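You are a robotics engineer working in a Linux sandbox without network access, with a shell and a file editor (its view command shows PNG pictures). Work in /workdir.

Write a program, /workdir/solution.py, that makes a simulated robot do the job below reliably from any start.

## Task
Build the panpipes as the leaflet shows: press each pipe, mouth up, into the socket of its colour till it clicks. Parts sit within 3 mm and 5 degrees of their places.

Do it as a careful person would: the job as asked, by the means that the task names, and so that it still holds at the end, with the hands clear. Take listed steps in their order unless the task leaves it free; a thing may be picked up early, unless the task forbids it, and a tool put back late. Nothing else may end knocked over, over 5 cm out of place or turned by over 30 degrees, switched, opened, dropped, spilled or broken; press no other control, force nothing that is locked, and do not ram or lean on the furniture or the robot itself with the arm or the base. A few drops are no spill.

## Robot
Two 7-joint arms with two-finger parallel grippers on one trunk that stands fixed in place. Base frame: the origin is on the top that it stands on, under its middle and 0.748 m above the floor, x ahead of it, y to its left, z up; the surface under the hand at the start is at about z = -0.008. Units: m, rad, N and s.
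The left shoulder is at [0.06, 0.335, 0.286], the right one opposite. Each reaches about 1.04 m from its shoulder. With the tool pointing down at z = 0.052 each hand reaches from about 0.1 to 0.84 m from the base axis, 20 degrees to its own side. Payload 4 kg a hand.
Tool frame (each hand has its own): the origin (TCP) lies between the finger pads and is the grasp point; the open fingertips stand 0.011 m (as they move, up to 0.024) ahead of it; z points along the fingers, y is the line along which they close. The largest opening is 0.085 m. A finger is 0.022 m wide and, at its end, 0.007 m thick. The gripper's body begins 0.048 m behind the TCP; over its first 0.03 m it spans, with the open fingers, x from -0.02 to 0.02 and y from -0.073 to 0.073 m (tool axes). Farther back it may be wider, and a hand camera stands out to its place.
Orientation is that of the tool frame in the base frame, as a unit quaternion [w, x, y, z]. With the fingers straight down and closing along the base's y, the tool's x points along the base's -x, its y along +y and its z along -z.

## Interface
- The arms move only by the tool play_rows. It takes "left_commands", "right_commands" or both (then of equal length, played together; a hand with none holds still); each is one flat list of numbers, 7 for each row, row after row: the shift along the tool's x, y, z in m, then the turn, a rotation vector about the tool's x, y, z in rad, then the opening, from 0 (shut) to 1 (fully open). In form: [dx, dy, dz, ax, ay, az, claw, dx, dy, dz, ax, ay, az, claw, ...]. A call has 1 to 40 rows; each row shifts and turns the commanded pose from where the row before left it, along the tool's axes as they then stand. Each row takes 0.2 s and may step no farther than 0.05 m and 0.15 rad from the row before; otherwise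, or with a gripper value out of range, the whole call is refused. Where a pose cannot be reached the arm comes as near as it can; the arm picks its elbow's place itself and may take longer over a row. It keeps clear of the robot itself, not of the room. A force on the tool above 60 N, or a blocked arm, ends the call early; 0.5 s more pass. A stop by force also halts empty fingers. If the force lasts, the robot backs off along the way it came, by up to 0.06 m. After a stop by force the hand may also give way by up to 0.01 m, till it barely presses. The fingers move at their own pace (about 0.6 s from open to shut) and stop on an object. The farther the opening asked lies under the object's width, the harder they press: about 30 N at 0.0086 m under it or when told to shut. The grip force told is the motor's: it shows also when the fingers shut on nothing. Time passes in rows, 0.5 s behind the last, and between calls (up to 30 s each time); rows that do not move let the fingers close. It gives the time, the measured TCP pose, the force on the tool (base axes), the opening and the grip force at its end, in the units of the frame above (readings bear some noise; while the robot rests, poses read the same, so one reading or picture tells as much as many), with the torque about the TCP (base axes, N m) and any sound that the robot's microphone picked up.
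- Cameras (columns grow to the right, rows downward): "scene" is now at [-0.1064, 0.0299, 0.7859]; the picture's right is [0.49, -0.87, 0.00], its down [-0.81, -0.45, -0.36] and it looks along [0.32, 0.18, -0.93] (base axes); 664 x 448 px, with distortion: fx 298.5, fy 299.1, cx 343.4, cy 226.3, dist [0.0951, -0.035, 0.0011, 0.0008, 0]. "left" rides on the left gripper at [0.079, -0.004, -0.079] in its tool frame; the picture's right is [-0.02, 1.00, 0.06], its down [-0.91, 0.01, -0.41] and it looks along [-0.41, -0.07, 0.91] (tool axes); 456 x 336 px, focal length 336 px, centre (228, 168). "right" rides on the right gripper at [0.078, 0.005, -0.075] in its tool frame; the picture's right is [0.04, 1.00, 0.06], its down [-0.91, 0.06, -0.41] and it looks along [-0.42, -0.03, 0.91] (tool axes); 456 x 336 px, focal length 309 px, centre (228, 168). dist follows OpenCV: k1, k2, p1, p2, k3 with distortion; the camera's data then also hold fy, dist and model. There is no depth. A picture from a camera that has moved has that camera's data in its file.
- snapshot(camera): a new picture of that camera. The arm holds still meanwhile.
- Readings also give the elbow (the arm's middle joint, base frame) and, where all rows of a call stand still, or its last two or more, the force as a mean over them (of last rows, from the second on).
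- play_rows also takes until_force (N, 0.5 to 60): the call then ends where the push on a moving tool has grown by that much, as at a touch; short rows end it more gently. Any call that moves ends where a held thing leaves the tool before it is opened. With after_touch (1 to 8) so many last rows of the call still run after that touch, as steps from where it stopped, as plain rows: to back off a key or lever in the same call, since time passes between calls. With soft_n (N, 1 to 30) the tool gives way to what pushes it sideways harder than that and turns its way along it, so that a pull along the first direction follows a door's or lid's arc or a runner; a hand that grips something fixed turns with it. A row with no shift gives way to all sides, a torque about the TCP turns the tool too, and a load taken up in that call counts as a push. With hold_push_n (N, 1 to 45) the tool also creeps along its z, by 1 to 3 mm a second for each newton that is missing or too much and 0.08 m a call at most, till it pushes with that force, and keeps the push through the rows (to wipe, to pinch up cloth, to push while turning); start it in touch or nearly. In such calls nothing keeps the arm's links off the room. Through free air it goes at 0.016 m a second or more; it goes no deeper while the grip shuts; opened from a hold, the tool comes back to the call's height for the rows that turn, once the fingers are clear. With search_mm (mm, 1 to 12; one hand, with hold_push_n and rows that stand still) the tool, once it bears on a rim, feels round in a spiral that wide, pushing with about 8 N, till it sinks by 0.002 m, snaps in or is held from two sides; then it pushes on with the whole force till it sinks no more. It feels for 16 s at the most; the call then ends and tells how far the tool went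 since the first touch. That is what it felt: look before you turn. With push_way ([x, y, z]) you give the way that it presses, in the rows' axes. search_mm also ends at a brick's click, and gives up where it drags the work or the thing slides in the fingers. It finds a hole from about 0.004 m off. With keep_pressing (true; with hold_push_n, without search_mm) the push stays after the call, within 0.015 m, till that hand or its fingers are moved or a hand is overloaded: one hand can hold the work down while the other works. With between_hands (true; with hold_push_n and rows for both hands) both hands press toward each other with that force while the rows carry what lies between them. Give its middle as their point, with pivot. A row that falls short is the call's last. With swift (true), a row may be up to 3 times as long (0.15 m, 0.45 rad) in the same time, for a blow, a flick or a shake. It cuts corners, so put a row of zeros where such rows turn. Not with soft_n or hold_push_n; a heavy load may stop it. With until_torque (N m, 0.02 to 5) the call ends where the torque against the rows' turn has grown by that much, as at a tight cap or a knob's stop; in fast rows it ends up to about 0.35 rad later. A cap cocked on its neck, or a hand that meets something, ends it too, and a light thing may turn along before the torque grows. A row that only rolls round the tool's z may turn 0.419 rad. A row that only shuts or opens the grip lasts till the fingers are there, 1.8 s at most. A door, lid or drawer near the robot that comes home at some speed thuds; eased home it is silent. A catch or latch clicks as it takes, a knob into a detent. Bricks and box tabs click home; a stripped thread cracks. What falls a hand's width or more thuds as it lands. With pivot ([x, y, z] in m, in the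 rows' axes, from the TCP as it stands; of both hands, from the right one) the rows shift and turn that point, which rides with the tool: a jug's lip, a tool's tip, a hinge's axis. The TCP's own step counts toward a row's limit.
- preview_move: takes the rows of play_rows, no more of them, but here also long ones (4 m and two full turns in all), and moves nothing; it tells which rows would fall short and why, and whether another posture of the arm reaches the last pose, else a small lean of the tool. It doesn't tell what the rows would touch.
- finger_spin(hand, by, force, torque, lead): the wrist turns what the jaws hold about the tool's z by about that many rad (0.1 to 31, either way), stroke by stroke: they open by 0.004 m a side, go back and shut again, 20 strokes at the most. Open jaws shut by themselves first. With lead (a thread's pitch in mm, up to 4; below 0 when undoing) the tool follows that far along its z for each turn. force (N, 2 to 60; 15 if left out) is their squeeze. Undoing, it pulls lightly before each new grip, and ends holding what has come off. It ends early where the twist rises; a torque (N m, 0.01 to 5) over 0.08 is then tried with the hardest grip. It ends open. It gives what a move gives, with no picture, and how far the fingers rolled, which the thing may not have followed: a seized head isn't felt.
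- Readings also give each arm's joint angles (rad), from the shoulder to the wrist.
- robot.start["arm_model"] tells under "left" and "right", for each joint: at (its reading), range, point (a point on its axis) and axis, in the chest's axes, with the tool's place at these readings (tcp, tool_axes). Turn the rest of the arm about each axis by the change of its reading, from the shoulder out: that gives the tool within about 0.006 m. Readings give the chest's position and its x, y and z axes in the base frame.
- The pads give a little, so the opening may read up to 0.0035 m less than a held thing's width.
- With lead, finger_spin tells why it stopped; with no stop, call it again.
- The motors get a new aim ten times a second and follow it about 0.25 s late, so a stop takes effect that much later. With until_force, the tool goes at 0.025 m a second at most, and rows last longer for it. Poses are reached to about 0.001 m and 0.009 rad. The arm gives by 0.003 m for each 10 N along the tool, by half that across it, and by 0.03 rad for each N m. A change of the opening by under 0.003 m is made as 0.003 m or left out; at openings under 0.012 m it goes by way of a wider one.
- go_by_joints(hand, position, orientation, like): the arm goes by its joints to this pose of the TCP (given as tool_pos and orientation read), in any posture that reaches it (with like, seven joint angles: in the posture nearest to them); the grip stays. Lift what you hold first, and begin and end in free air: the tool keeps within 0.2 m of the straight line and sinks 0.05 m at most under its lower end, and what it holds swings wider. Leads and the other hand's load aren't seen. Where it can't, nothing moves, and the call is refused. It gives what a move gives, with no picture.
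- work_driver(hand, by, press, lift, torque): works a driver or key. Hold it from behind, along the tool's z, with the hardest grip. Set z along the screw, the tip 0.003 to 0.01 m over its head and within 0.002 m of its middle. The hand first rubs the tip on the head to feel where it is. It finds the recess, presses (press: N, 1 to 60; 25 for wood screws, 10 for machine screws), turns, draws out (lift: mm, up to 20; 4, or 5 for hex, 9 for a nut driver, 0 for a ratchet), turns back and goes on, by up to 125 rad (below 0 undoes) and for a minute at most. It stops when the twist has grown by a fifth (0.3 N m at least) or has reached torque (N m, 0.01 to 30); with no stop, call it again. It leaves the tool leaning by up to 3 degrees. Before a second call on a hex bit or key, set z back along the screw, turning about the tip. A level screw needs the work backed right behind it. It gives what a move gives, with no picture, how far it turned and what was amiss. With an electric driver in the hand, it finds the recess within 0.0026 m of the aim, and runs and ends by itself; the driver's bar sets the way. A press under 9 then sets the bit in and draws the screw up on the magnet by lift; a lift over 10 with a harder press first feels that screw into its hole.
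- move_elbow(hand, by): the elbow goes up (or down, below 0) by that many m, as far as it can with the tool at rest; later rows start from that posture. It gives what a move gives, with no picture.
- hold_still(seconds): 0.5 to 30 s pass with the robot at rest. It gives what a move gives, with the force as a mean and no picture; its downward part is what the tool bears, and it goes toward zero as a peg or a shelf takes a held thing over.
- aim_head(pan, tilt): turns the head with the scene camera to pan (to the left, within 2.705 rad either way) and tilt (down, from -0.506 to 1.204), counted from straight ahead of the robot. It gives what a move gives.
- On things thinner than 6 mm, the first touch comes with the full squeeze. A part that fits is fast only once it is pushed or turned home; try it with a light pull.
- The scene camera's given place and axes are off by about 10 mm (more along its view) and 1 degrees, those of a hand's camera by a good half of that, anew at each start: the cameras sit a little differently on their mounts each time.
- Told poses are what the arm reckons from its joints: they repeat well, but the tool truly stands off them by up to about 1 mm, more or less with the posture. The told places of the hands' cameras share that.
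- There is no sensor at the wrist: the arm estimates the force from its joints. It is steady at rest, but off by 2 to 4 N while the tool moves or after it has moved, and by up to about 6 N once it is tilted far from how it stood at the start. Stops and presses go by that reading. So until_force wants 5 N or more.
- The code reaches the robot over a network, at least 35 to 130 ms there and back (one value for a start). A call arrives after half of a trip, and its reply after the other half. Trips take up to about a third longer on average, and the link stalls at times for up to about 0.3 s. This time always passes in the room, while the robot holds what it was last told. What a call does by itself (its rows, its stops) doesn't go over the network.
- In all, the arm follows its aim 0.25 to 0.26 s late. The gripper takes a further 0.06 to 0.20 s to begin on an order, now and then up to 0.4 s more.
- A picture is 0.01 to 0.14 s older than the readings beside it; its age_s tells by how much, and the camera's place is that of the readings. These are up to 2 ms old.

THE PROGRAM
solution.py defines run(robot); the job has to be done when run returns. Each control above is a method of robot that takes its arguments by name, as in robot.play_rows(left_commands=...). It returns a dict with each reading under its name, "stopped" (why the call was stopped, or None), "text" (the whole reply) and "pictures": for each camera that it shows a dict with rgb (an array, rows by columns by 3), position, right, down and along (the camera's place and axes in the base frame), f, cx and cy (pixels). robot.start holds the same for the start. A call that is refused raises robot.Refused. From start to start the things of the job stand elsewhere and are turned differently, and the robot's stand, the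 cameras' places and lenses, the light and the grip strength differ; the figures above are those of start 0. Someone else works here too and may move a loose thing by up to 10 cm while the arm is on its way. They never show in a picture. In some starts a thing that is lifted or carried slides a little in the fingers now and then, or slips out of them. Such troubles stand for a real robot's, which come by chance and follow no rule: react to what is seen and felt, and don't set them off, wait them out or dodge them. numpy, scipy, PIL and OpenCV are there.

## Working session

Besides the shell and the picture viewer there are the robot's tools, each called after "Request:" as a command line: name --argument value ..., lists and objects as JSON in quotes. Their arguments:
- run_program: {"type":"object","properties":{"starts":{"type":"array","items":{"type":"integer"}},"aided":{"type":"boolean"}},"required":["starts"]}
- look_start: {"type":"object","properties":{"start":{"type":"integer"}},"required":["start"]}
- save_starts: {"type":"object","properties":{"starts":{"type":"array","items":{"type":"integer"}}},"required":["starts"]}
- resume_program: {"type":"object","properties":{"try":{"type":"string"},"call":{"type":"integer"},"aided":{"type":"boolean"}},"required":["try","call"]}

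Start 0 reads:
time_s: 0.0
left_tool_pos: [0.4256, 0.5283, 0.3091]
left_orientation: [0.0, 0.0, 1.0, 0.0]
left_force: [0.0, 0.0, 0.0]
left_ft_torque: [0.0, 0.0, 0.0]
left_grip_width: 0.0851
left_grasp_force: 0.1
left_joint angles: [-0.01, 0.293, 0.66, 1.559, -0.183, 1.354, -2.45]
left_elbow: [0.1851, 0.338, 0.6878]
right_tool_pos: [0.3703, 0.0655, 0.2778]
right_orientation: [0.0, 0.0, 1.0, 0.0]
right_force: [0.0, 0.0, 0.0]
right_ft_torque: [0.0, 0.0, 0.0]
right_grip_width: 0.0851
right_grasp_force: 0.0
right_joint angles: [0.904, 0.485, 0.003, 1.312, -0.003, 1.344, 2.241]
right_elbow: [0.1859, -0.179, 0.6579]
chest position: [0.0, 0.0001, 0.2858]
chest axes: [[1.0, 0.0, 0.0], [0.0, 1.0, 0.0], [0.0, 0.0, 1.0]]
head pan, tilt: [0.508, 1.201]
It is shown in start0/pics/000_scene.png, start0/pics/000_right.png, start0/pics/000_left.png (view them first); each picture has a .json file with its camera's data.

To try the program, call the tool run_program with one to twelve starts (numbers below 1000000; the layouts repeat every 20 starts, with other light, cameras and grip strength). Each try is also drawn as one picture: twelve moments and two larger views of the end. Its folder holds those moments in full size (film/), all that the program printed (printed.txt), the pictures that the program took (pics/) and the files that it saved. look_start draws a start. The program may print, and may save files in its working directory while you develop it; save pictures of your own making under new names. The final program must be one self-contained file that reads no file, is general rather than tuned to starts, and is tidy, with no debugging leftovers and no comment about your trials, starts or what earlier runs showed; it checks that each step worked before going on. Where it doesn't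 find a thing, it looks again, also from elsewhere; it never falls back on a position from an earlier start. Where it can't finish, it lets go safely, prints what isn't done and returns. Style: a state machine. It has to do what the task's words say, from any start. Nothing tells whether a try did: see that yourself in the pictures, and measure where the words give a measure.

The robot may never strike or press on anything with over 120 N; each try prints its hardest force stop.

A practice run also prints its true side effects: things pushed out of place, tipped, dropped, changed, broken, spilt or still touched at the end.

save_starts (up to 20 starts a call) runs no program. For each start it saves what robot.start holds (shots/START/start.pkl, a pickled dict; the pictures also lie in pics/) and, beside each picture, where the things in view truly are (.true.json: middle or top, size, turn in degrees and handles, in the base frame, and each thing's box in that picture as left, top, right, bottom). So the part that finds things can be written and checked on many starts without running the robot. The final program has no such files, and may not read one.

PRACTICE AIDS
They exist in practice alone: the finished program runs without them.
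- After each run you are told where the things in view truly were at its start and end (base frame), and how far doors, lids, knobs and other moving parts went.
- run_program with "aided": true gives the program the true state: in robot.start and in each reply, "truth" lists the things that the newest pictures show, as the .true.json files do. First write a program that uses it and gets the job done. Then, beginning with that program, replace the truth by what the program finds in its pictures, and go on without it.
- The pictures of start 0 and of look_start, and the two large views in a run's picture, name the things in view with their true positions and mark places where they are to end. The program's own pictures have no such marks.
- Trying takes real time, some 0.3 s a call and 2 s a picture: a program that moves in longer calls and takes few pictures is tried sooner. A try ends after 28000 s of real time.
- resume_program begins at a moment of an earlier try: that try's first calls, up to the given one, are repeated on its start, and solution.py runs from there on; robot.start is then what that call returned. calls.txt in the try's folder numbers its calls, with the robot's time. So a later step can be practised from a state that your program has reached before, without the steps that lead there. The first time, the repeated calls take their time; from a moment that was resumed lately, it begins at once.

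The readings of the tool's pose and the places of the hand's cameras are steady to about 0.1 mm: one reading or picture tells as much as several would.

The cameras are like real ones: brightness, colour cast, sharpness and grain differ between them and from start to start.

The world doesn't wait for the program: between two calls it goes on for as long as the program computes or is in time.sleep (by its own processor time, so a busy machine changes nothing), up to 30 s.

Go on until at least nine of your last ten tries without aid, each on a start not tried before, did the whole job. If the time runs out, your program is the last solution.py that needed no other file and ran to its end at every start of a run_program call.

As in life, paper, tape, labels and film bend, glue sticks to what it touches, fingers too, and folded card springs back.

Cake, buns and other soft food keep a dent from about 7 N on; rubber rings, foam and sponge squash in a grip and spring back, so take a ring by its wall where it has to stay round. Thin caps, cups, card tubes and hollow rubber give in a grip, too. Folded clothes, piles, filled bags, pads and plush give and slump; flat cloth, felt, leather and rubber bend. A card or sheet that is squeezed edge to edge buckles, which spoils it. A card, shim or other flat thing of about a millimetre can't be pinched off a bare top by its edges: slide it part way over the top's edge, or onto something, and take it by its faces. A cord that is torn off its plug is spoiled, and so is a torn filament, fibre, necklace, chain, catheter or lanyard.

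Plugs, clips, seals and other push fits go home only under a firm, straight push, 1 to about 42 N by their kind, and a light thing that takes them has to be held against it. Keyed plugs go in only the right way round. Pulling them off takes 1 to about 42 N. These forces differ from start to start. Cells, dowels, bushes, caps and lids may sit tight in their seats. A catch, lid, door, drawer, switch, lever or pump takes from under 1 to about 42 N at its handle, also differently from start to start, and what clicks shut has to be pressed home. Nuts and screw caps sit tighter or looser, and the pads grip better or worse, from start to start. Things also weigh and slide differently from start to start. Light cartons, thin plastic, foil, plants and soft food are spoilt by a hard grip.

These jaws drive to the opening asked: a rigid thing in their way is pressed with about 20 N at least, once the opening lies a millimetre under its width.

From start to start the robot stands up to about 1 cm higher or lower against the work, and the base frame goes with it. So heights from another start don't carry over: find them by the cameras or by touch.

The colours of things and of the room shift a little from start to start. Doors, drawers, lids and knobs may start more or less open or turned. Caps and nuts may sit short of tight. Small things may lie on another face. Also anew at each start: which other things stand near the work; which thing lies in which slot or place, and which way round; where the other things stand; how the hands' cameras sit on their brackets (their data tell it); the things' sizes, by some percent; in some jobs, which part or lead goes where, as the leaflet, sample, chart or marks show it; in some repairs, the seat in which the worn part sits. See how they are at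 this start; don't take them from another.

```bash
cd /workdir; ls -laR . | head -50; cat start0/pics/*.json; nproc; python3 -c "import cv2, scipy, numpy; print(cv2.__version__, scipy.__version__, numpy.__version__)"
```

```text
.:
total 16
drwxr-xr-x  4 agent agent 4096 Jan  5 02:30 .
drwxr-xr-x 22 root  root  4096 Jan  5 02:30 ..
drwxr-xr-x  2 agent agent 4096 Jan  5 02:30 pics
drwxr-xr-x  3 agent agent 4096 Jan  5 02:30 start0

./pics:
total 8
drwxr-xr-x 2 agent agent 4096 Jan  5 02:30 .
drwxr-xr-x 4 agent agent 4096 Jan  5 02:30 ..

./start0:
total 12
drwxr-xr-x 3 agent agent 4096 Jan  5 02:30 .
drwxr-xr-x 4 agent agent 4096 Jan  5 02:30 ..
drwxr-xr-x 2 agent agent 4096 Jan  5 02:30 pics

./start0/pics:
total 880
drwxr-xr-x 2 agent agent   4096 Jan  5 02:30 .
drwxr-xr-x 3 agent agent   4096 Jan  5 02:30 ..
-rw-r--r-- 1 agent agent    197 Jan  1  1970 000_left.json
-rw-r--r-- 1 agent agent 167164 Jan  1  1970 000_left.png
-rw-r--r-- 1 agent agent    198 Jan  1  1970 000_right.json
-rw-r--r-- 1 agent agent 228158 Jan  1  1970 000_right.png
-rw-r--r-- 1 agent agent    275 Jan  1  1970 000_scene.json
-rw-r--r-- 1 agent agent 480272 Jan  1  1970 000_scene.png
{"position": [0.3444, 0.5231, 0.3882], "right": [0.0217, 0.9977, -0.065], "down": [0.9104, 0.0072, 0.4138], "along": [0.4132, -0.0681, -0.9081], "f": 335.6, "cx": 228.0, "cy": 168.0, "age_s": 0.11}{"position": [0.2913, 0.0711, 0.3526], "right": [-0.0437, 0.9975, -0.0558], "down": [0.9079, 0.063, 0.4146], "along": [0.417, -0.0326, -0.9083], "f": 308.7, "cx": 228.0, "cy": 168.0, "age_s": 0.124}{"position": [-0.1064, 0.0299, 0.7859], "right": [0.4869, -0.8735, 0.0], "down": [-0.8141, -0.4538, -0.3624], "along": [0.3165, 0.1764, -0.932], "f": 298.5, "cx": 343.4, "cy": 226.3, "fy": 299.1, "dist": [0.0951, -0.035, 0.0011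, 0.0008, 0], "model": "radial", "age_s": 0.135}2
4.12.0 1.16.1 2.3.5
```

View /workdir/start0/pics/000_scene.png

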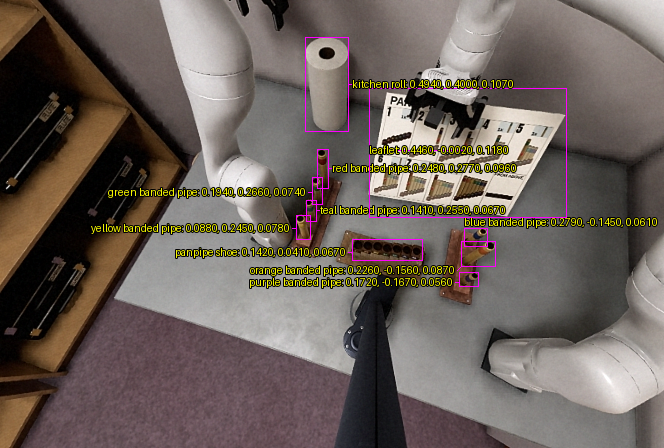

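View /workdir/start0/pics/000_right.png

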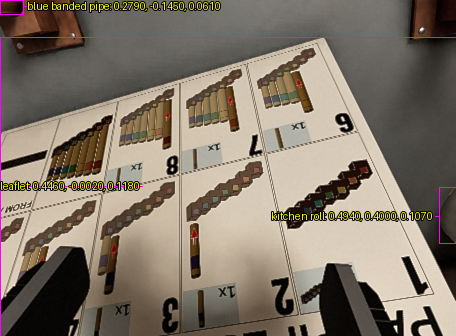

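View /workdir/start0/pics/000_left.png

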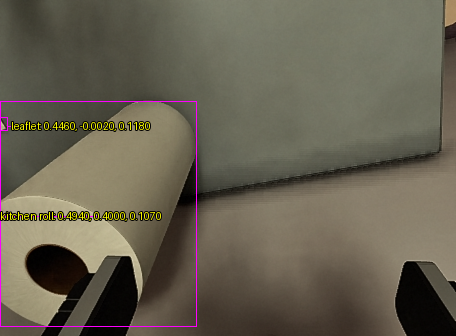

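Request:
save_starts --starts '[0,1,2,3,4,5,6,7,8,9]'

```text
shots/0: start.pkl, pics/000_scene.true.json, pics/000_right.true.json, pics/000_left.true.json
shots/1: start.pkl, pics/000_scene.true.json, pics/000_right.true.json, pics/000_left.true.json
shots/2: start.pkl, pics/000_scene.true.json, pics/000_right.true.json, pics/000_left.true.json
shots/3: start.pkl, pics/000_scene.true.json, pics/000_right.true.json, pics/000_left.true.json
shots/4: start.pkl, pics/000_scene.true.json, pics/000_right.true.json, pics/000_left.true.json
shots/5: start.pkl, pics/000_scene.true.json, pics/000_right.true.json, pics/000_left.true.json
shots/6: start.pkl, pics/000_scene.true.json, pics/000_right.true.json, pics/000_left.true.json
shots/7: start.pkl, pics/000_scene.true.json, pics/000_right.true.json, pics/000_left.true.json
shots/8: start.pkl, pics/000_scene.true.json, pics/000_right.true.json, pics/000_left.true.json
shots/9: start.pkl, pics/000_scene.true.json, pics/000_right.true.json, pics/000_left.true.json
```

Request:
look_start --start 1

```text
time_s: 0.0
left_tool_pos: [0.4087, 0.2105, 0.3889]
left_orientation: [0.0, 0.0, 1.0, 0.0]
left_force: [0.0, 0.0, 0.0]
left_ft_torque: [0.0, 0.0, 0.0]
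left_grip_width: 0.0853
left_grasp_force: 0.0
left_joint angles: [-0.578, 0.346, -1.29, 1.429, 0.332, 1.611, 2.461]
left_elbow: [0.1689, 0.413, 0.6838]
right_tool_pos: [0.3652, -0.0902, 0.3401]
right_orientation: [0.0, 0.001, 1.0, 0.0]
right_force: [0.0, 0.0, 0.0]
right_ft_torque: [0.0, 0.0, 0.0]
right_grip_width: 0.0853
right_grasp_force: 0.1
right_joint angles: [0.405, 0.204, -0.323, 1.534, 0.065, 1.414, 2.41]
right_elbow: [0.1391, -0.303, 0.6982]
chest position: [-0.0001, 0.0, 0.2857]
chest axes: [[1.0, 0.0, 0.0], [0.0, 1.0, 0.0], [0.0, 0.0, 1.0]]
head pan, tilt: [0.072, 1.073]
pictures: runs/002_start1/pics/000_scene.png, runs/002_start1/pics/000_right.png, runs/002_start1/pics/000_left.png
```

Request:
save_starts --starts '[10,11,12,13]'

```text
shots/10: start.pkl, pics/000_scene.true.json, pics/000_right.true.json, pics/000_left.true.json
shots/11: start.pkl, pics/000_scene.true.json, pics/000_right.true.json, pics/000_left.true.json
shots/12: start.pkl, pics/000_scene.true.json, pics/000_right.true.json, pics/000_left.true.json
shots/13: start.pkl, pics/000_scene.true.json, pics/000_right.true.json, pics/000_left.true.json
```

```bash
cd /workdir; ls -R shots/0; cat shots/0/pics/000_scene.true.json; echo; cat shots/1/pics/000_scene.true.json; python3 -c "
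import pickle
d=pickle.load(open('shots/0/start.pkl','rb'))
for k,v in d.items():
    if k!='pictures': print(k,':',v)
for k,v in d['pictures'].items(): print(k,{a:b for a,b in v.items() if a!='rgb'})
"
```

```text
shots/0:
pics
start.pkl

shots/0/pics:
000_left.json
000_left.png
000_left.true.json
000_right.json
000_right.png
000_right.true.json
000_scene.json
000_scene.png
000_scene.true.json
{"time_s": 0.0, "things": [{"name": "red banded pipe", "centre": [0.248, 0.277, 0.096], "size": [0.021, 0.021, 0.182], "yaw": -79.0, "tilt": 0, "foot_top_z": [0.005, 0.187], "box": [317, 149, 328, 188]}, {"name": "orange banded pipe", "centre": [0.226, -0.156, 0.087], "size": [0.021, 0.021, 0.163], "yaw": -79.0, "tilt": 0, "foot_top_z": [0.005, 0.168], "box": [461, 241, 495, 266]}, {"name": "yellow banded pipe", "centre": [0.088, 0.245, 0.078], "size": [0.02, 0.02, 0.147], "yaw": -79.0, "tilt": 0, "foot_top_z": [0.005, 0.152], "box": [296, 215, 310, 239]}, {"name": "green banded pipe", "centre": [0.194, 0.266, 0.074], "size": [0.019, 0.019, 0.139], "yaw": -79.0, "tilt": 0, "foot_top_z": [0.005, 0.144], "box": [312, 177, 322, 204]}, {"name": "teal banded pipe", "centre": [0.141, 0.255, 0.067], "size": [0.018, 0.018, 0.125], "yaw": -79.0, "tilt": 0, "foot_top_z": [0.005, 0.13], "box": [306, 200, 316, 221]}, {"name": "blue banded pipe", "centre": [0.279, -0.145, 0.061], "size": [0.017, 0.017, 0.113], "yaw": -79.0, "tilt": 0, "foot_top_z": [0.005, 0.117], "box": [464, 228, 487, 246]}, {"name": "purple banded pipe", "centre": [0.172, -0.167, 0.056], "size": [0.016, 0.016, 0.101], "yaw": -79.0, "tilt": 0, "foot_top_z": [0.005, 0.106], "box": [459, 272, 478, 286]}, {"name": "leaflet", "centre": [0.446, -0.002, 0.118], "size": [0.397, 0.182, 0.251], "yaw": -72.0, "tilt": 0, "foot_top_z":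 [-0.008, 0.243], "box": [369, 88, 566, 217]}, {"name": "panpipe shoe", "centre": [0.142, 0.041, 0.067], "size": [0.16, 0.028, 0.112], "yaw": -79.0, "tilt": 0, "foot_top_z": [0.011, 0.123], "box": [352, 239, 422, 260]}, {"name": "handbell", "centre": [0.243, 0.456, 0.059], "size": [0.076, 0.066, 0.133], "yaw": 38.0, "tilt": 0, "foot_top_z": [-0.008, 0.126], "box": [260, 137, 287, 178]}]}
{"time_s": 0.0, "things": [{"name": "red banded pipe", "centre": [0.329, 0.25, 0.091], "size": [0.019, 0.019, 0.163], "yaw": -81.0, "tilt": 0, "foot_top_z": [0.009, 0.172], "box": [239, 187, 256, 217]}, {"name": "orange banded pipe", "centre": [0.3, -0.181, 0.082], "size": [0.018, 0.018, 0.146], "yaw": -81.0, "tilt": 0, "foot_top_z": [0.009, 0.156], "box": [381, 207, 397, 232]}, {"name": "yellow banded pipe", "centre": [0.348, -0.173, 0.075], "size": [0.018, 0.018, 0.131], "yaw": -81.0, "tilt": 0, "foot_top_z": [0.009, 0.141], "box": [378, 196, 392, 219]}, {"name": "green banded pipe", "centre": [0.281, 0.242, 0.072], "size": [0.017, 0.017, 0.124], "yaw": -81.0, "tilt": 0, "foot_top_z": [0.009, 0.134], "box": [243, 209, 255, 230]}, {"name": "teal banded pipe", "centre": [0.252, -0.188, 0.065], "size": [0.016, 0.016, 0.112], "yaw": -81.0, "tilt": 0, "foot_top_z": [0.009, 0.121], "box": [385, 228, 397, 246]}, {"name": "blue banded pipe", "centre": [0.233, 0.234, 0.06], "size": [0.015, 0.015, 0.101], "yaw": -81.0, "tilt": 0, "foot_top_z": [0.009, 0.11], "box": [244, 228, 255, 243]}, {"name": "purple banded pipe", "centre": [0.185, 0.226, 0.055], "size": [0.015, 0.015, 0.091], "yaw": -81.0, "tilt": 0, "foot_top_z": [0.009, 0.1], "box": [245, 245, 255, 258]}, {"name": "leaflet", "centre": [0.498, -0.041, 0.136], "size": [0.437, 0.2, 0.276], "yaw": -80.0, "tilt": 0, "foot_top_z": [-0.002, 0.274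], "box": [269, 105, 420, 212]}, {"name": "panpipe shoe", "centre": [0.223, 0.02, 0.065], "size": [0.143, 0.025, 0.1], "yaw": -81.0, "tilt": 0, "foot_top_z": [0.015, 0.115], "box": [297, 230, 347, 255]}, {"name": "storage tub", "centre": [0.301, -0.419, 0.098], "size": [0.114, 0.134, 0.2], "yaw": -38.0, "tilt": 0, "foot_top_z": [-0.002, 0.198], "box": [432, 180, 523, 260]}]}stopped : None
text : time_s: 0.0
left_tool_pos: [0.4256, 0.5283, 0.3091]
left_orientation: [0.0, 0.0, 1.0, 0.0]
left_force: [0.0, 0.0, 0.0]
left_ft_torque: [0.0, 0.0, 0.0]
left_grip_width: 0.0851
left_grasp_force: 0.1
left_joint angles: [-0.01, 0.293, 0.66, 1.559, -0.183, 1.354, -2.45]
left_elbow: [0.1851, 0.338, 0.6878]
right_tool_pos: [0.3703, 0.0655, 0.2778]
right_orientation: [0.0, 0.0, 1.0, 0.0]
right_force: [0.0, 0.0, 0.0]
right_ft_torque: [0.0, 0.0, 0.0]
right_grip_width: 0.0851
right_grasp_force: 0.0
right_joint angles: [0.904, 0.485, 0.003, 1.312, -0.003, 1.344, 2.241]
right_elbow: [0.1859, -0.179, 0.6579]
chest position: [0.0, 0.0001, 0.2858]
chest axes: [[1.0, 0.0, 0.0], [0.0, 1.0, 0.0], [0.0, 0.0, 1.0]]
head pan, tilt: [0.508, 1.201]
time_s : 0.0
left_tool_pos : [0.4256, 0.5283, 0.3091]
left_orientation : [0.0, 0.0, 1.0, 0.0]
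left_force : [0.0, 0.0, 0.0]
left_ft_torque : [0.0, 0.0, 0.0]
left_grip_width : 0.0851
left_grasp_force : 0.1
left_joint angles : [-0.01, 0.293, 0.66, 1.559, -0.183, 1.354, -2.45]
left_elbow : [0.1851, 0.338, 0.6878]
right_tool_pos : [0.3703, 0.0655, 0.2778]
right_orientation : [0.0, 0.0, 1.0, 0.0]
right_force : [0.0, 0.0, 0.0]
right_ft_torque : [0.0, 0.0, 0.0]
right_grip_width : 0.0851
right_grasp_force : 0.0
right_joint angles : [0.904, 0.485, 0.003, 1.312, -0.003, 1.344, 2.241]
right_elbow : [0.1859, -0.179, 0.6579]
chest position : [0.0, 0.0001, 0.2858]
chest axes : [[1.0, 0.0, 0.0], [0.0, 1.0, 0.0], [0.0, 0.0, 1.0]]
head pan, tilt : [0.508, 1.201]
arm_model : {'left': {'at': [-0.01117, 0.29287, 0.66061, 1.55806, -0.18239, 1.35385, -2.45097], 'range': [[-3.05433, 3.05433], [-2.19911, 2.19911], [-3.05433, 3.05433], [0.03491, 2.53073], [-3.05433, 3.05433], [-2.04204, 2.04204], [-3.05433, 3.05433]], 'point': [[0.06, 0.33, -0.1283], [0.0599, 0.3354, 0.0], [0.1206, 0.3424, 0.2015], [0.1852, 0.3381, 0.4017], [0.3459, 0.4627, 0.3556], [0.4257, 0.5285, 0.3328], [0.4258, 0.5283, 0.1653]], 'axis': [[0.0, 0.0, -1.0], [-0.0111, 0.9999, 0.0], [0.2887, 0.0032, 0.9574], [-0.5962, 0.7831, 0.1772], [0.7528, 0.6219, -0.2157], [-0.6369, 0.7709, 0.0], [-0.0004, -0.0003, -1.0]], 'slides': [False, False, False, False, False, False, False], 'tcp': [0.4257, 0.5283, 0.0233], 'tool_axes': [[-1.0, 0.0001, 0.0004], [0.0001, 1.0, -0.0003], [-0.0004, -0.0003, -1.0]]}, 'right': {'at': [0.90478, 0.48538, 0.00401, 1.31249, -0.00279, 1.34355, 2.2417], 'range': [[-3.05433, 3.05433], [-2.19911, 2.19911], [-3.05433, 3.05433], [0.03491, 2.53073], [-3.05433, 3.05433], [-2.04204, 2.04204], [-3.05433, 3.05433]], 'point': [[0.06, -0.33, -0.1283], [0.0642, -0.3333, 0.0], [0.1299, -0.2601, 0.1861], [0.1855, -0.179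, 0.3722], [0.3066, -0.0158, 0.3253], [0.3706, 0.0652, 0.3014], [0.3704, 0.0654, 0.134]], 'axis': [[0.0, 0.0, 1.0], [-0.7863, 0.6179, 0.0], [-0.2882, -0.3668, -0.8845], [-0.7841, 0.6207, -0.0019], [-0.6051, -0.7637, 0.2251], [-0.7837, 0.6212, 0.0008], [0.0006, -0.0006, 1.0]], 'slides': [False, False, False, False, False, False, False], 'tcp': [0.3703, 0.0655, -0.0081], 'tool_axes': [[-1.0, -0.0006, 0.0006], [-0.0006, 1.0, 0.0006], [-0.0006, 0.0006, -1.0]]}}
scene {'position': array([-0.1064,  0.0299,  0.7859]), 'right': array([ 0.4869, -0.8735,  0.    ]), 'down': array([-0.8141, -0.4538, -0.3624]), 'along': array([ 0.3165,  0.1764, -0.932 ]), 'f': 298.5, 'cx': 343.4, 'cy': 226.3, 'fy': 299.1, 'dist': array([ 0.0951, -0.035 ,  0.0011,  0.0008,  0.    ]), 'model': 'radial', 'age_s': 0.135}
right {'position': array([0.2913, 0.0711, 0.3526]), 'right': array([-0.0437,  0.9975, -0.0558]), 'down': array([0.9079, 0.063 , 0.4146]), 'along': array([ 0.417 , -0.0326, -0.9083]), 'f': 308.7, 'cx': 228.0, 'cy': 168.0, 'age_s': 0.124}
left {'position': array([0.3444, 0.5231, 0.3882]), 'right': array([ 0.0217,  0.9977, -0.065 ]), 'down': array([0.9104, 0.0072, 0.4138]), 'along': array([ 0.4132, -0.0681, -0.9081]), 'f': 335.6, 'cx': 228.0, 'cy': 168.0, 'age_s': 0.11}
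```

View /workdir/runs/002_start1/pics/000_scene.png

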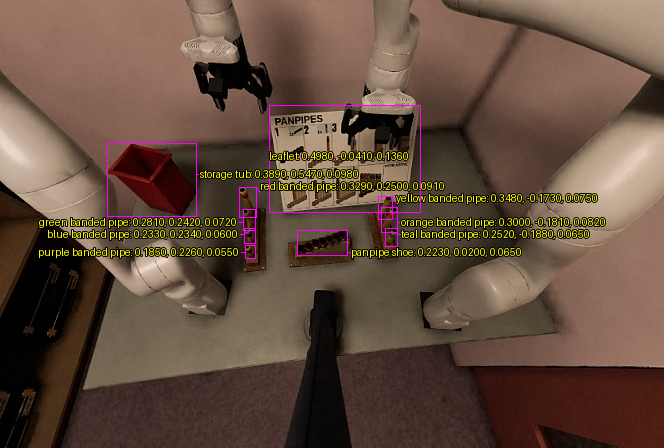

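```bash
cd /workdir; cat > dump.py <<'E'
import json,sys,pickle
for s in range(14):
    th={}
    for c in ['scene','left','right']:
        for t in json.load(open(f'shots/{s}/pics/000_{c}.true.json'))['things']: th[t['name']]=t
    d=pickle.load(open(f'shots/{s}/start.pkl','rb'))
    print('==',s,d['left_tool_pos'],d['right_tool_pos'],d['head pan, tilt'],d['pictures']['scene']['position'],d['pictures']['scene']['f'],d['pictures']['left']['f'],d['pictures']['right']['f'])
    for n,t in th.items(): print('  ',n,t['centre'],t['size'],t['yaw'],t['tilt'],t['foot_top_z'], {k:v for k,v in t.items() if k not in('name','centre','size','yaw','tilt','foot_top_z','box')} or '')
E
python3 dump.py
python3 -c "
from PIL import Image
im=Image.new('RGB',(664*3,448*3))
for s in range(9): im.paste(Image.open(f'shots/{s}/pics/000_scene.png'),(664*(s%3),448*(s//3)))
im.save('/tmp/m.png')
"
```

```text
== 0 [0.4256, 0.5283, 0.3091] [0.3703, 0.0655, 0.2778] [0.508, 1.201] [-0.1064  0.0299  0.7859] 298.5 335.6 308.7
   red banded pipe [0.248, 0.277, 0.096] [0.021, 0.021, 0.182] -79.0 0 [0.005, 0.187] 
   orange banded pipe [0.226, -0.156, 0.087] [0.021, 0.021, 0.163] -79.0 0 [0.005, 0.168] 
   yellow banded pipe [0.088, 0.245, 0.078] [0.02, 0.02, 0.147] -79.0 0 [0.005, 0.152] 
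   green banded pipe [0.194, 0.266, 0.074] [0.019, 0.019, 0.139] -79.0 0 [0.005, 0.144] 
   teal banded pipe [0.141, 0.255, 0.067] [0.018, 0.018, 0.125] -79.0 0 [0.005, 0.13] 
   blue banded pipe [0.279, -0.145, 0.061] [0.017, 0.017, 0.113] -79.0 0 [0.005, 0.117] 
   purple banded pipe [0.172, -0.167, 0.056] [0.016, 0.016, 0.101] -79.0 0 [0.005, 0.106] 
   leaflet [0.446, -0.002, 0.118] [0.397, 0.182, 0.251] -72.0 0 [-0.008, 0.243] 
   panpipe shoe [0.142, 0.041, 0.067] [0.16, 0.028, 0.112] -79.0 0 [0.011, 0.123] 
   handbell [0.243, 0.456, 0.059] [0.076, 0.066, 0.133] 38.0 0 [-0.008, 0.126] 
== 1 [0.4087, 0.2105, 0.3889] [0.3652, -0.0902, 0.3401] [0.072, 1.073] [-0.0881  0.0051  0.7944] 268.0 327.7 304.5
   red banded pipe [0.329, 0.25, 0.091] [0.019, 0.019, 0.163] -81.0 0 [0.009, 0.172] 
   orange banded pipe [0.3, -0.181, 0.082] [0.018, 0.018, 0.146] -81.0 0 [0.009, 0.156] 
   yellow banded pipe [0.348, -0.173, 0.075] [0.018, 0.018, 0.131] -81.0 0 [0.009, 0.141] 
   green banded pipe [0.281, 0.242, 0.072] [0.017, 0.017, 0.124] -81.0 0 [0.009, 0.134] 
   teal banded pipe [0.252, -0.188, 0.065] [0.016, 0.016, 0.112] -81.0 0 [0.009, 0.121] 
   blue banded pipe [0.233, 0.234, 0.06] [0.015, 0.015, 0.101] -81.0 0 [0.009, 0.11] 
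   purple banded pipe [0.185, 0.226, 0.055] [0.015, 0.015, 0.091] -81.0 0 [0.009, 0.1] 
   leaflet [0.498, -0.041, 0.136] [0.437, 0.2, 0.276] -80.0 0 [-0.002, 0.274] 
   panpipe shoe [0.223, 0.02, 0.065] [0.143, 0.025, 0.1] -81.0 0 [0.015, 0.115] 
   storage tub [0.301, -0.419, 0.098] [0.114, 0.134, 0.2] -38.0 0 [-0.002, 0.198] 
== 2 [0.4226, 0.1821, 0.2962] [0.4161, -0.1978, 0.3769] [-0.243, 1.173] [-0.0981 -0.0153  0.7876] 318.9 322.2 312.2
   red banded pipe [0.388, 0.181, 0.092] [0.02, 0.02, 0.172] -99.0 0 [0.006, 0.178] 
   orange banded pipe [0.222, -0.219, 0.083] [0.019, 0.019, 0.154] -99.0 0 [0.006, 0.16] 
   yellow banded pipe [0.273, -0.227, 0.075] [0.019, 0.019, 0.138] -99.0 0 [0.006, 0.144] 
   green banded pipe [0.337, 0.188, 0.071] [0.018, 0.018, 0.131] -99.0 0 [0.006, 0.137] 
   teal banded pipe [0.286, 0.196, 0.065] [0.017, 0.017, 0.118] -99.0 0 [0.006, 0.124] 
   blue banded pipe [0.236, 0.204, 0.059] [0.016, 0.016, 0.106] -99.0 0 [0.006, 0.112] 
   purple banded pipe [0.172, -0.211, 0.054] [0.015, 0.015, 0.096] -99.0 0 [0.006, 0.102] 
   leaflet [0.523, -0.134, 0.132] [0.436, 0.2, 0.276] -90.0 0 [-0.006, 0.27] 
   panpipe shoe [0.212, -0.005, 0.065] [0.151, 0.027, 0.106] -99.0 0 [0.012, 0.118] 
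== 3 [0.4546, 0.0677, 0.3912] [0.4706, -0.2717, 0.3304] [-0.101, 1.089] [-0.0895 -0.0071  0.7933] 262.5 348.4 309.0
   red banded pipe [0.264, -0.258, 0.098] [0.022, 0.022, 0.185] -103.0 0 [0.005, 0.19] 
   orange banded pipe [0.21, -0.245, 0.088] [0.021, 0.021, 0.166] -103.0 0 [0.005, 0.171] 
   yellow banded pipe [0.356, 0.152, 0.08] [0.02, 0.02, 0.149] -103.0 0 [0.005, 0.154] 
   green banded pipe [0.41, 0.14, 0.076] [0.019, 0.019, 0.141] -103.0 0 [0.005, 0.146] 
   teal banded pipe [0.248, 0.177, 0.069] [0.018, 0.018, 0.127] -103.0 0 [0.005, 0.132] 
   blue banded pipe [0.302, 0.165, 0.062] [0.017, 0.017, 0.114] -103.0 0 [0.005, 0.119] 
   purple banded pipe [0.156, -0.233, 0.057] [0.017, 0.017, 0.103] -103.0 0 [0.005, 0.108] 
   leaflet [0.486, -0.192, 0.132] [0.442, 0.203, 0.279] -88.0 0 [-0.008, 0.272] 
   washing-up liquid [0.271, -0.517, 0.105] [0.078, 0.05, 0.225] 107.0 0 [-0.008, 0.217] 
   panpipe shoe [0.215, -0.031, 0.068] [0.163, 0.029, 0.114] -103.0 0 [0.011, 0.125] 
== 4 [0.3968, 0.2327, 0.3018] [0.4148, -0.1998, 0.3837] [0.201, 0.883] [-0.0757  0.0172  0.8095] 244.8 339.5 291.5
   red banded pipe [0.333, 0.238, 0.095] [0.021, 0.021, 0.177] -78.0 0 [0.006, 0.183] 
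   orange banded pipe [0.368, -0.184, 0.086] [0.02, 0.02, 0.159] -78.0 0 [0.006, 0.165] 
   yellow banded pipe [0.316, -0.195, 0.077] [0.019, 0.019, 0.142] -78.0 0 [0.006, 0.149] 
   green banded pipe [0.281, 0.227, 0.074] [0.018, 0.018, 0.135] -78.0 0 [0.006, 0.141] 
   teal banded pipe [0.178, 0.205, 0.067] [0.017, 0.017, 0.121] -78.0 0 [0.006, 0.128] 
   blue banded pipe [0.229, 0.216, 0.061] [0.017, 0.017, 0.109] -78.0 0 [0.006, 0.115] 
   purple banded pipe [0.264, -0.205, 0.055] [0.016, 0.016, 0.098] -78.0 0 [0.006, 0.105] 
   leaflet [0.526, 0.197, 0.122] [0.405, 0.186, 0.256] -86.0 0 [-0.006, 0.25] 
   storage tub [0.535, -0.331, 0.094] [0.114, 0.134, 0.2] 128.0 0 [-0.006, 0.194] 
   panpipe shoe [0.231, 0.002, 0.067] [0.155, 0.027, 0.109] -78.0 0 [0.012, 0.121] 
== 5 [0.3233, 0.1928, 0.3891] [0.354, -0.1284, 0.3886] [-0.002, 1.061] [-0.0869 -0.      0.7953] 329.0 342.0 317.0
   red banded pipe [0.314, 0.236, 0.1] [0.021, 0.021, 0.177] -80.0 0 [0.011, 0.188] 
   orange banded pipe [0.283, -0.196, 0.09] [0.02, 0.02, 0.159] -80.0 0 [0.011, 0.17] 
   yellow banded pipe [0.335, -0.187, 0.082] [0.019, 0.019, 0.143] -80.0 0 [0.011, 0.154] 
   green banded pipe [0.157, 0.208, 0.079] [0.018, 0.018, 0.135] -80.0 0 [0.011, 0.146] 
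   teal banded pipe [0.262, 0.227, 0.072] [0.018, 0.018, 0.122] -80.0 0 [0.011, 0.133] 
   blue banded pipe [0.209, 0.217, 0.066] [0.017, 0.017, 0.109] -80.0 0 [0.011, 0.12] 
   purple banded pipe [0.231, -0.205, 0.06] [0.016, 0.016, 0.099] -80.0 0 [0.011, 0.11] 
   kitchen roll [0.478, 0.351, 0.114] [0.112, 0.112, 0.23] -53.0 0 [-0.001, 0.229] 
   panpipe shoe [0.204, 0.003, 0.072] [0.155, 0.027, 0.109] -80.0 0 [0.017, 0.126] 
   leaflet [0.529, 0.013, 0.124] [0.395, 0.181, 0.249] -86.0 0 [-0.001, 0.248] 
== 6 [0.4344, 0.1516, 0.3629] [0.3602, -0.1106, 0.3989] [-0.017, 1.059] [-0.0867 -0.0012  0.7954] 339.8 289.9 315.0
   red banded pipe [0.399, 0.2, 0.097] [0.02, 0.02, 0.171] -98.0 0 [0.012, 0.182] 
   orange banded pipe [0.349, 0.207, 0.088] [0.019, 0.019, 0.153] -98.0 0 [0.012, 0.165] 
   yellow banded pipe [0.289, -0.209, 0.08] [0.018, 0.018, 0.138] -98.0 0 [0.012, 0.149] 
   green banded pipe [0.238, -0.201, 0.077] [0.018, 0.018, 0.13] -98.0 0 [0.012, 0.142] 
   teal banded pipe [0.188, -0.194, 0.07] [0.017, 0.017, 0.117] -98.0 0 [0.012, 0.129] 
   blue banded pipe [0.298, 0.214, 0.064] [0.016, 0.016, 0.106] -98.0 0 [0.012, 0.117] 
   purple banded pipe [0.248, 0.222, 0.059] [0.015, 0.015, 0.095] -98.0 0 [0.012, 0.107] 
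   leaflet [0.451, -0.134, 0.123] [0.39, 0.179, 0.246] -89.0 0 [0.0, 0.246] 
   spray bottle [0.447, 0.378, 0.135] [0.111, 0.058, 0.27] -15.0 0 [0.0, 0.269] 
   panpipe shoe [0.225, 0.013, 0.07] [0.15, 0.027, 0.105] -98.0 0 [0.017, 0.123] 
== 7 [0.3058, 0.2191, 0.4062] [0.3684, -0.0722, 0.3371] [0.103, 1.052] [-0.0866  0.0075  0.7958] 273.9 331.3 285.4
   red banded pipe [0.376, 0.279, 0.1] [0.021, 0.021, 0.178] -88.0 0 [0.011, 0.189] 
   orange banded pipe [0.288, -0.145, 0.091] [0.02, 0.02, 0.16] -88.0 0 [0.011, 0.171] 
   yellow banded pipe [0.341, -0.143, 0.083] [0.019, 0.019, 0.144] -88.0 0 [0.011, 0.155] 
   green banded pipe [0.27, 0.275, 0.079] [0.018, 0.018, 0.136] -88.0 0 [0.011, 0.147] 
   teal banded pipe [0.216, 0.273, 0.072] [0.018, 0.018, 0.123] -88.0 0 [0.011, 0.133] 
   blue banded pipe [0.323, 0.277, 0.066] [0.017, 0.017, 0.11] -88.0 0 [0.011, 0.121] 
   purple banded pipe [0.234, -0.147, 0.061] [0.016, 0.016, 0.099] -88.0 0 [0.011, 0.11] 
   leaflet [0.536, -0.023, 0.141] [0.45, 0.206, 0.284] -72.0 0 [-0.001, 0.283] 
   panpipe shoe [0.236, 0.063, 0.072] [0.157, 0.028, 0.11] -88.0 0 [0.017, 0.127] 
   washing-up liquid [0.461, 0.359, 0.111] [0.078, 0.05, 0.225] 108.0 0 [-0.001, 0.224] 
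== 8 [0.326, 0.188, 0.378] [0.3738, -0.0368, 0.3474] [0.216, 1.051] [-0.0878  0.0158  0.796 ] 274.3 342.0 360.3
   red banded pipe [0.407, 0.263, 0.085] [0.019, 0.019, 0.164] -95.0 0 [0.003, 0.167] 
   orange banded pipe [0.27, -0.146, 0.076] [0.018, 0.018, 0.147] -95.0 0 [0.003, 0.15] 
   yellow banded pipe [0.319, -0.151, 0.069] [0.018, 0.018, 0.132] -95.0 0 [0.003, 0.135] 
   green banded pipe [0.359, 0.267, 0.065] [0.017, 0.017, 0.125] -95.0 0 [0.003, 0.128] 
   teal banded pipe [0.261, 0.276, 0.059] [0.016, 0.016, 0.113] -95.0 0 [0.003, 0.115] 
   blue banded pipe [0.31, 0.272, 0.054] [0.015, 0.015, 0.101] -95.0 0 [0.003, 0.104] 
   purple banded pipe [0.222, -0.142, 0.049] [0.015, 0.015, 0.091] -95.0 0 [0.003, 0.094] 
   panpipe shoe [0.247, 0.067, 0.059] [0.144, 0.025, 0.101] -95.0 0 [0.009, 0.11] 
   leaflet [0.572, -0.087, 0.122] [0.414, 0.19, 0.262] -87.0 0 [-0.008, 0.253] 
== 9 [0.4527, 0.4342, 0.3713] [0.3762, 0.0043, 0.3678] [0.04, 1.112] [-0.091   0.0027  0.7917] 310.2 310.2 359.3
   red banded pipe [0.316, 0.265, 0.084] [0.019, 0.019, 0.164] -77.0 0 [0.001, 0.166] 
   orange banded pipe [0.31, -0.166, 0.075] [0.019, 0.019, 0.147] -77.0 0 [0.001, 0.149] 
   yellow banded pipe [0.268, 0.255, 0.068] [0.018, 0.018, 0.132] -77.0 0 [0.001, 0.134] 
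   green banded pipe [0.22, 0.244, 0.064] [0.017, 0.017, 0.125] -77.0 0 [0.001, 0.127] 
   teal banded pipe [0.173, 0.233, 0.058] [0.016, 0.016, 0.113] -77.0 0 [0.001, 0.114] 
   blue banded pipe [0.358, -0.156, 0.052] [0.015, 0.015, 0.101] -77.0 0 [0.001, 0.103] 
   purple banded pipe [0.262, -0.177, 0.047] [0.015, 0.015, 0.091] -77.0 0 [0.001, 0.093] 
   leaflet [0.514, 0.115, 0.129] [0.44, 0.202, 0.278] -77.0 0 [-0.01, 0.268] 
   panpipe shoe [0.223, 0.029, 0.058] [0.144, 0.025, 0.101] -77.0 0 [0.007, 0.108] 
   trumpet mute [0.329, 0.535, 0.065] [0.092, 0.092, 0.15] -38.0 0 [-0.01, 0.14] 
== 10 [0.4602, 0.0013, 0.3913] [0.3604, -0.5138, 0.3746] [0.197, 1.038] [-0.0865  0.0147  0.797 ] 307.5 320.0 355.4
   red banded pipe [0.246, -0.256, 0.093] [0.021, 0.021, 0.175] -98.0 0 [0.005, 0.18] 
   orange banded pipe [0.412, 0.144, 0.084] [0.02, 0.02, 0.157] -98.0 0 [0.005, 0.162] 
   yellow banded pipe [0.298, -0.264, 0.076] [0.019, 0.019, 0.141] -98.0 0 [0.005, 0.146] 
   green banded pipe [0.256, 0.167, 0.072] [0.018, 0.018, 0.134] -98.0 0 [0.005, 0.139] 
   teal banded pipe [0.36, 0.151, 0.065] [0.017, 0.017, 0.12] -98.0 0 [0.005, 0.125] 
   blue banded pipe [0.308, 0.159, 0.059] [0.016, 0.016, 0.108] -98.0 0 [0.005, 0.113] 
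   purple banded pipe [0.195, -0.249, 0.054] [0.016, 0.016, 0.097] -98.0 0 [0.005, 0.102] 
   leaflet [0.492, -0.18, 0.123] [0.412, 0.189, 0.26] -82.0 0 [-0.007, 0.253] 
   panpipe shoe [0.235, -0.042, 0.065] [0.153, 0.027, 0.108] -98.0 0 [0.011, 0.119] 
== 11 [0.4781, 0.405, 0.3389] [0.3662, -0.0862, 0.3696] [0.037, 1.091] [-0.0893  0.0027  0.7931] 296.5 307.6 326.4
   red banded pipe [0.362, 0.276, 0.088] [0.019, 0.019, 0.165] -86.0 0 [0.006, 0.171] 
   orange banded pipe [0.292, -0.15, 0.08] [0.019, 0.019, 0.148] -86.0 0 [0.006, 0.154] 
   yellow banded pipe [0.341, -0.146, 0.072] [0.018, 0.018, 0.133] -86.0 0 [0.006, 0.139] 
   green banded pipe [0.313, 0.273, 0.069] [0.017, 0.017, 0.126] -86.0 0 [0.006, 0.132] 
   teal banded pipe [0.215, 0.266, 0.063] [0.016, 0.016, 0.113] -86.0 0 [0.006, 0.119] 
   blue banded pipe [0.264, 0.269, 0.057] [0.016, 0.016, 0.102] -86.0 0 [0.006, 0.108] 
   purple banded pipe [0.243, -0.153, 0.052] [0.015, 0.015, 0.092] -86.0 0 [0.006, 0.098] 
   kitchen roll [0.54, -0.22, 0.11] [0.112, 0.112, 0.23] 65.0 0 [-0.005, 0.225] 
   panpipe shoe [0.234, 0.057, 0.062] [0.145, 0.026, 0.102] -86.0 0 [0.012, 0.113] 
   leaflet [0.563, 0.134, 0.118] [0.391, 0.179, 0.247] -90.0 0 [-0.005, 0.241] 
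== 12 [0.3569, 0.1194, 0.3612] [0.4001, -0.2269, 0.3585] [-0.031, 1.117] [-0.0915 -0.0021  0.7912] 301.0 326.2 358.2
   red banded pipe [0.289, 0.189, 0.101] [0.021, 0.021, 0.182] -93.0 0 [0.01, 0.192] 
   orange banded pipe [0.159, -0.225, 0.091] [0.02, 0.02, 0.163] -93.0 0 [0.01, 0.173] 
   yellow banded pipe [0.213, -0.228, 0.083] [0.02, 0.02, 0.146] -93.0 0 [0.01, 0.156] 
   green banded pipe [0.235, 0.192, 0.079] [0.019, 0.019, 0.139] -93.0 0 [0.01, 0.149] 
   teal banded pipe [0.126, 0.197, 0.072] [0.018, 0.018, 0.125] -93.0 0 [0.01, 0.135] 
   blue banded pipe [0.18, 0.195, 0.066] [0.017, 0.017, 0.112] -93.0 0 [0.01, 0.122] 
   purple banded pipe [0.105, -0.222, 0.06] [0.016, 0.016, 0.101] -93.0 0 [0.01, 0.111] 
   leaflet [0.477, -0.069, 0.128] [0.412, 0.189, 0.261] -100.0 0 [-0.003, 0.258] 
   handbell [0.449, 0.252, 0.064] [0.076, 0.066, 0.133] 158.0 0 [-0.003, 0.131] 
   panpipe shoe [0.127, -0.013, 0.072] [0.16, 0.028, 0.112] -93.0 0 [0.016, 0.128] 
== 13 [0.4015, 0.4809, 0.3898] [0.4596, 0.0089, 0.3626] [0.239, 1.098] [-0.0919  0.0167  0.7926] 303.3 330.5 310.0
   red banded pipe [0.304, -0.071, 0.093] [0.02, 0.02, 0.166] -83.0 0 [0.01, 0.177] 
   orange banded pipe [0.254, -0.077, 0.085] [0.019, 0.019, 0.149] -83.0 0 [0.01, 0.159] 
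   yellow banded pipe [0.304, 0.352, 0.077] [0.018, 0.018, 0.134] -83.0 0 [0.01, 0.144] 
   green banded pipe [0.255, 0.346, 0.074] [0.017, 0.017, 0.127] -83.0 0 [0.01, 0.137] 
   teal banded pipe [0.156, 0.334, 0.067] [0.016, 0.016, 0.114] -83.0 0 [0.01, 0.124] 
   blue banded pipe [0.205, 0.34, 0.062] [0.016, 0.016, 0.103] -83.0 0 [0.01, 0.113] 
   purple banded pipe [0.205, -0.083, 0.057] [0.015, 0.015, 0.093] -83.0 0 [0.01, 0.103] 
   leaflet [0.502, 0.157, 0.14] [0.446, 0.205, 0.282] -86.0 0 [-0.001, 0.28] 
   panpipe shoe [0.186, 0.126, 0.067] [0.146, 0.026, 0.102] -83.0 0 [0.016, 0.118] 
```

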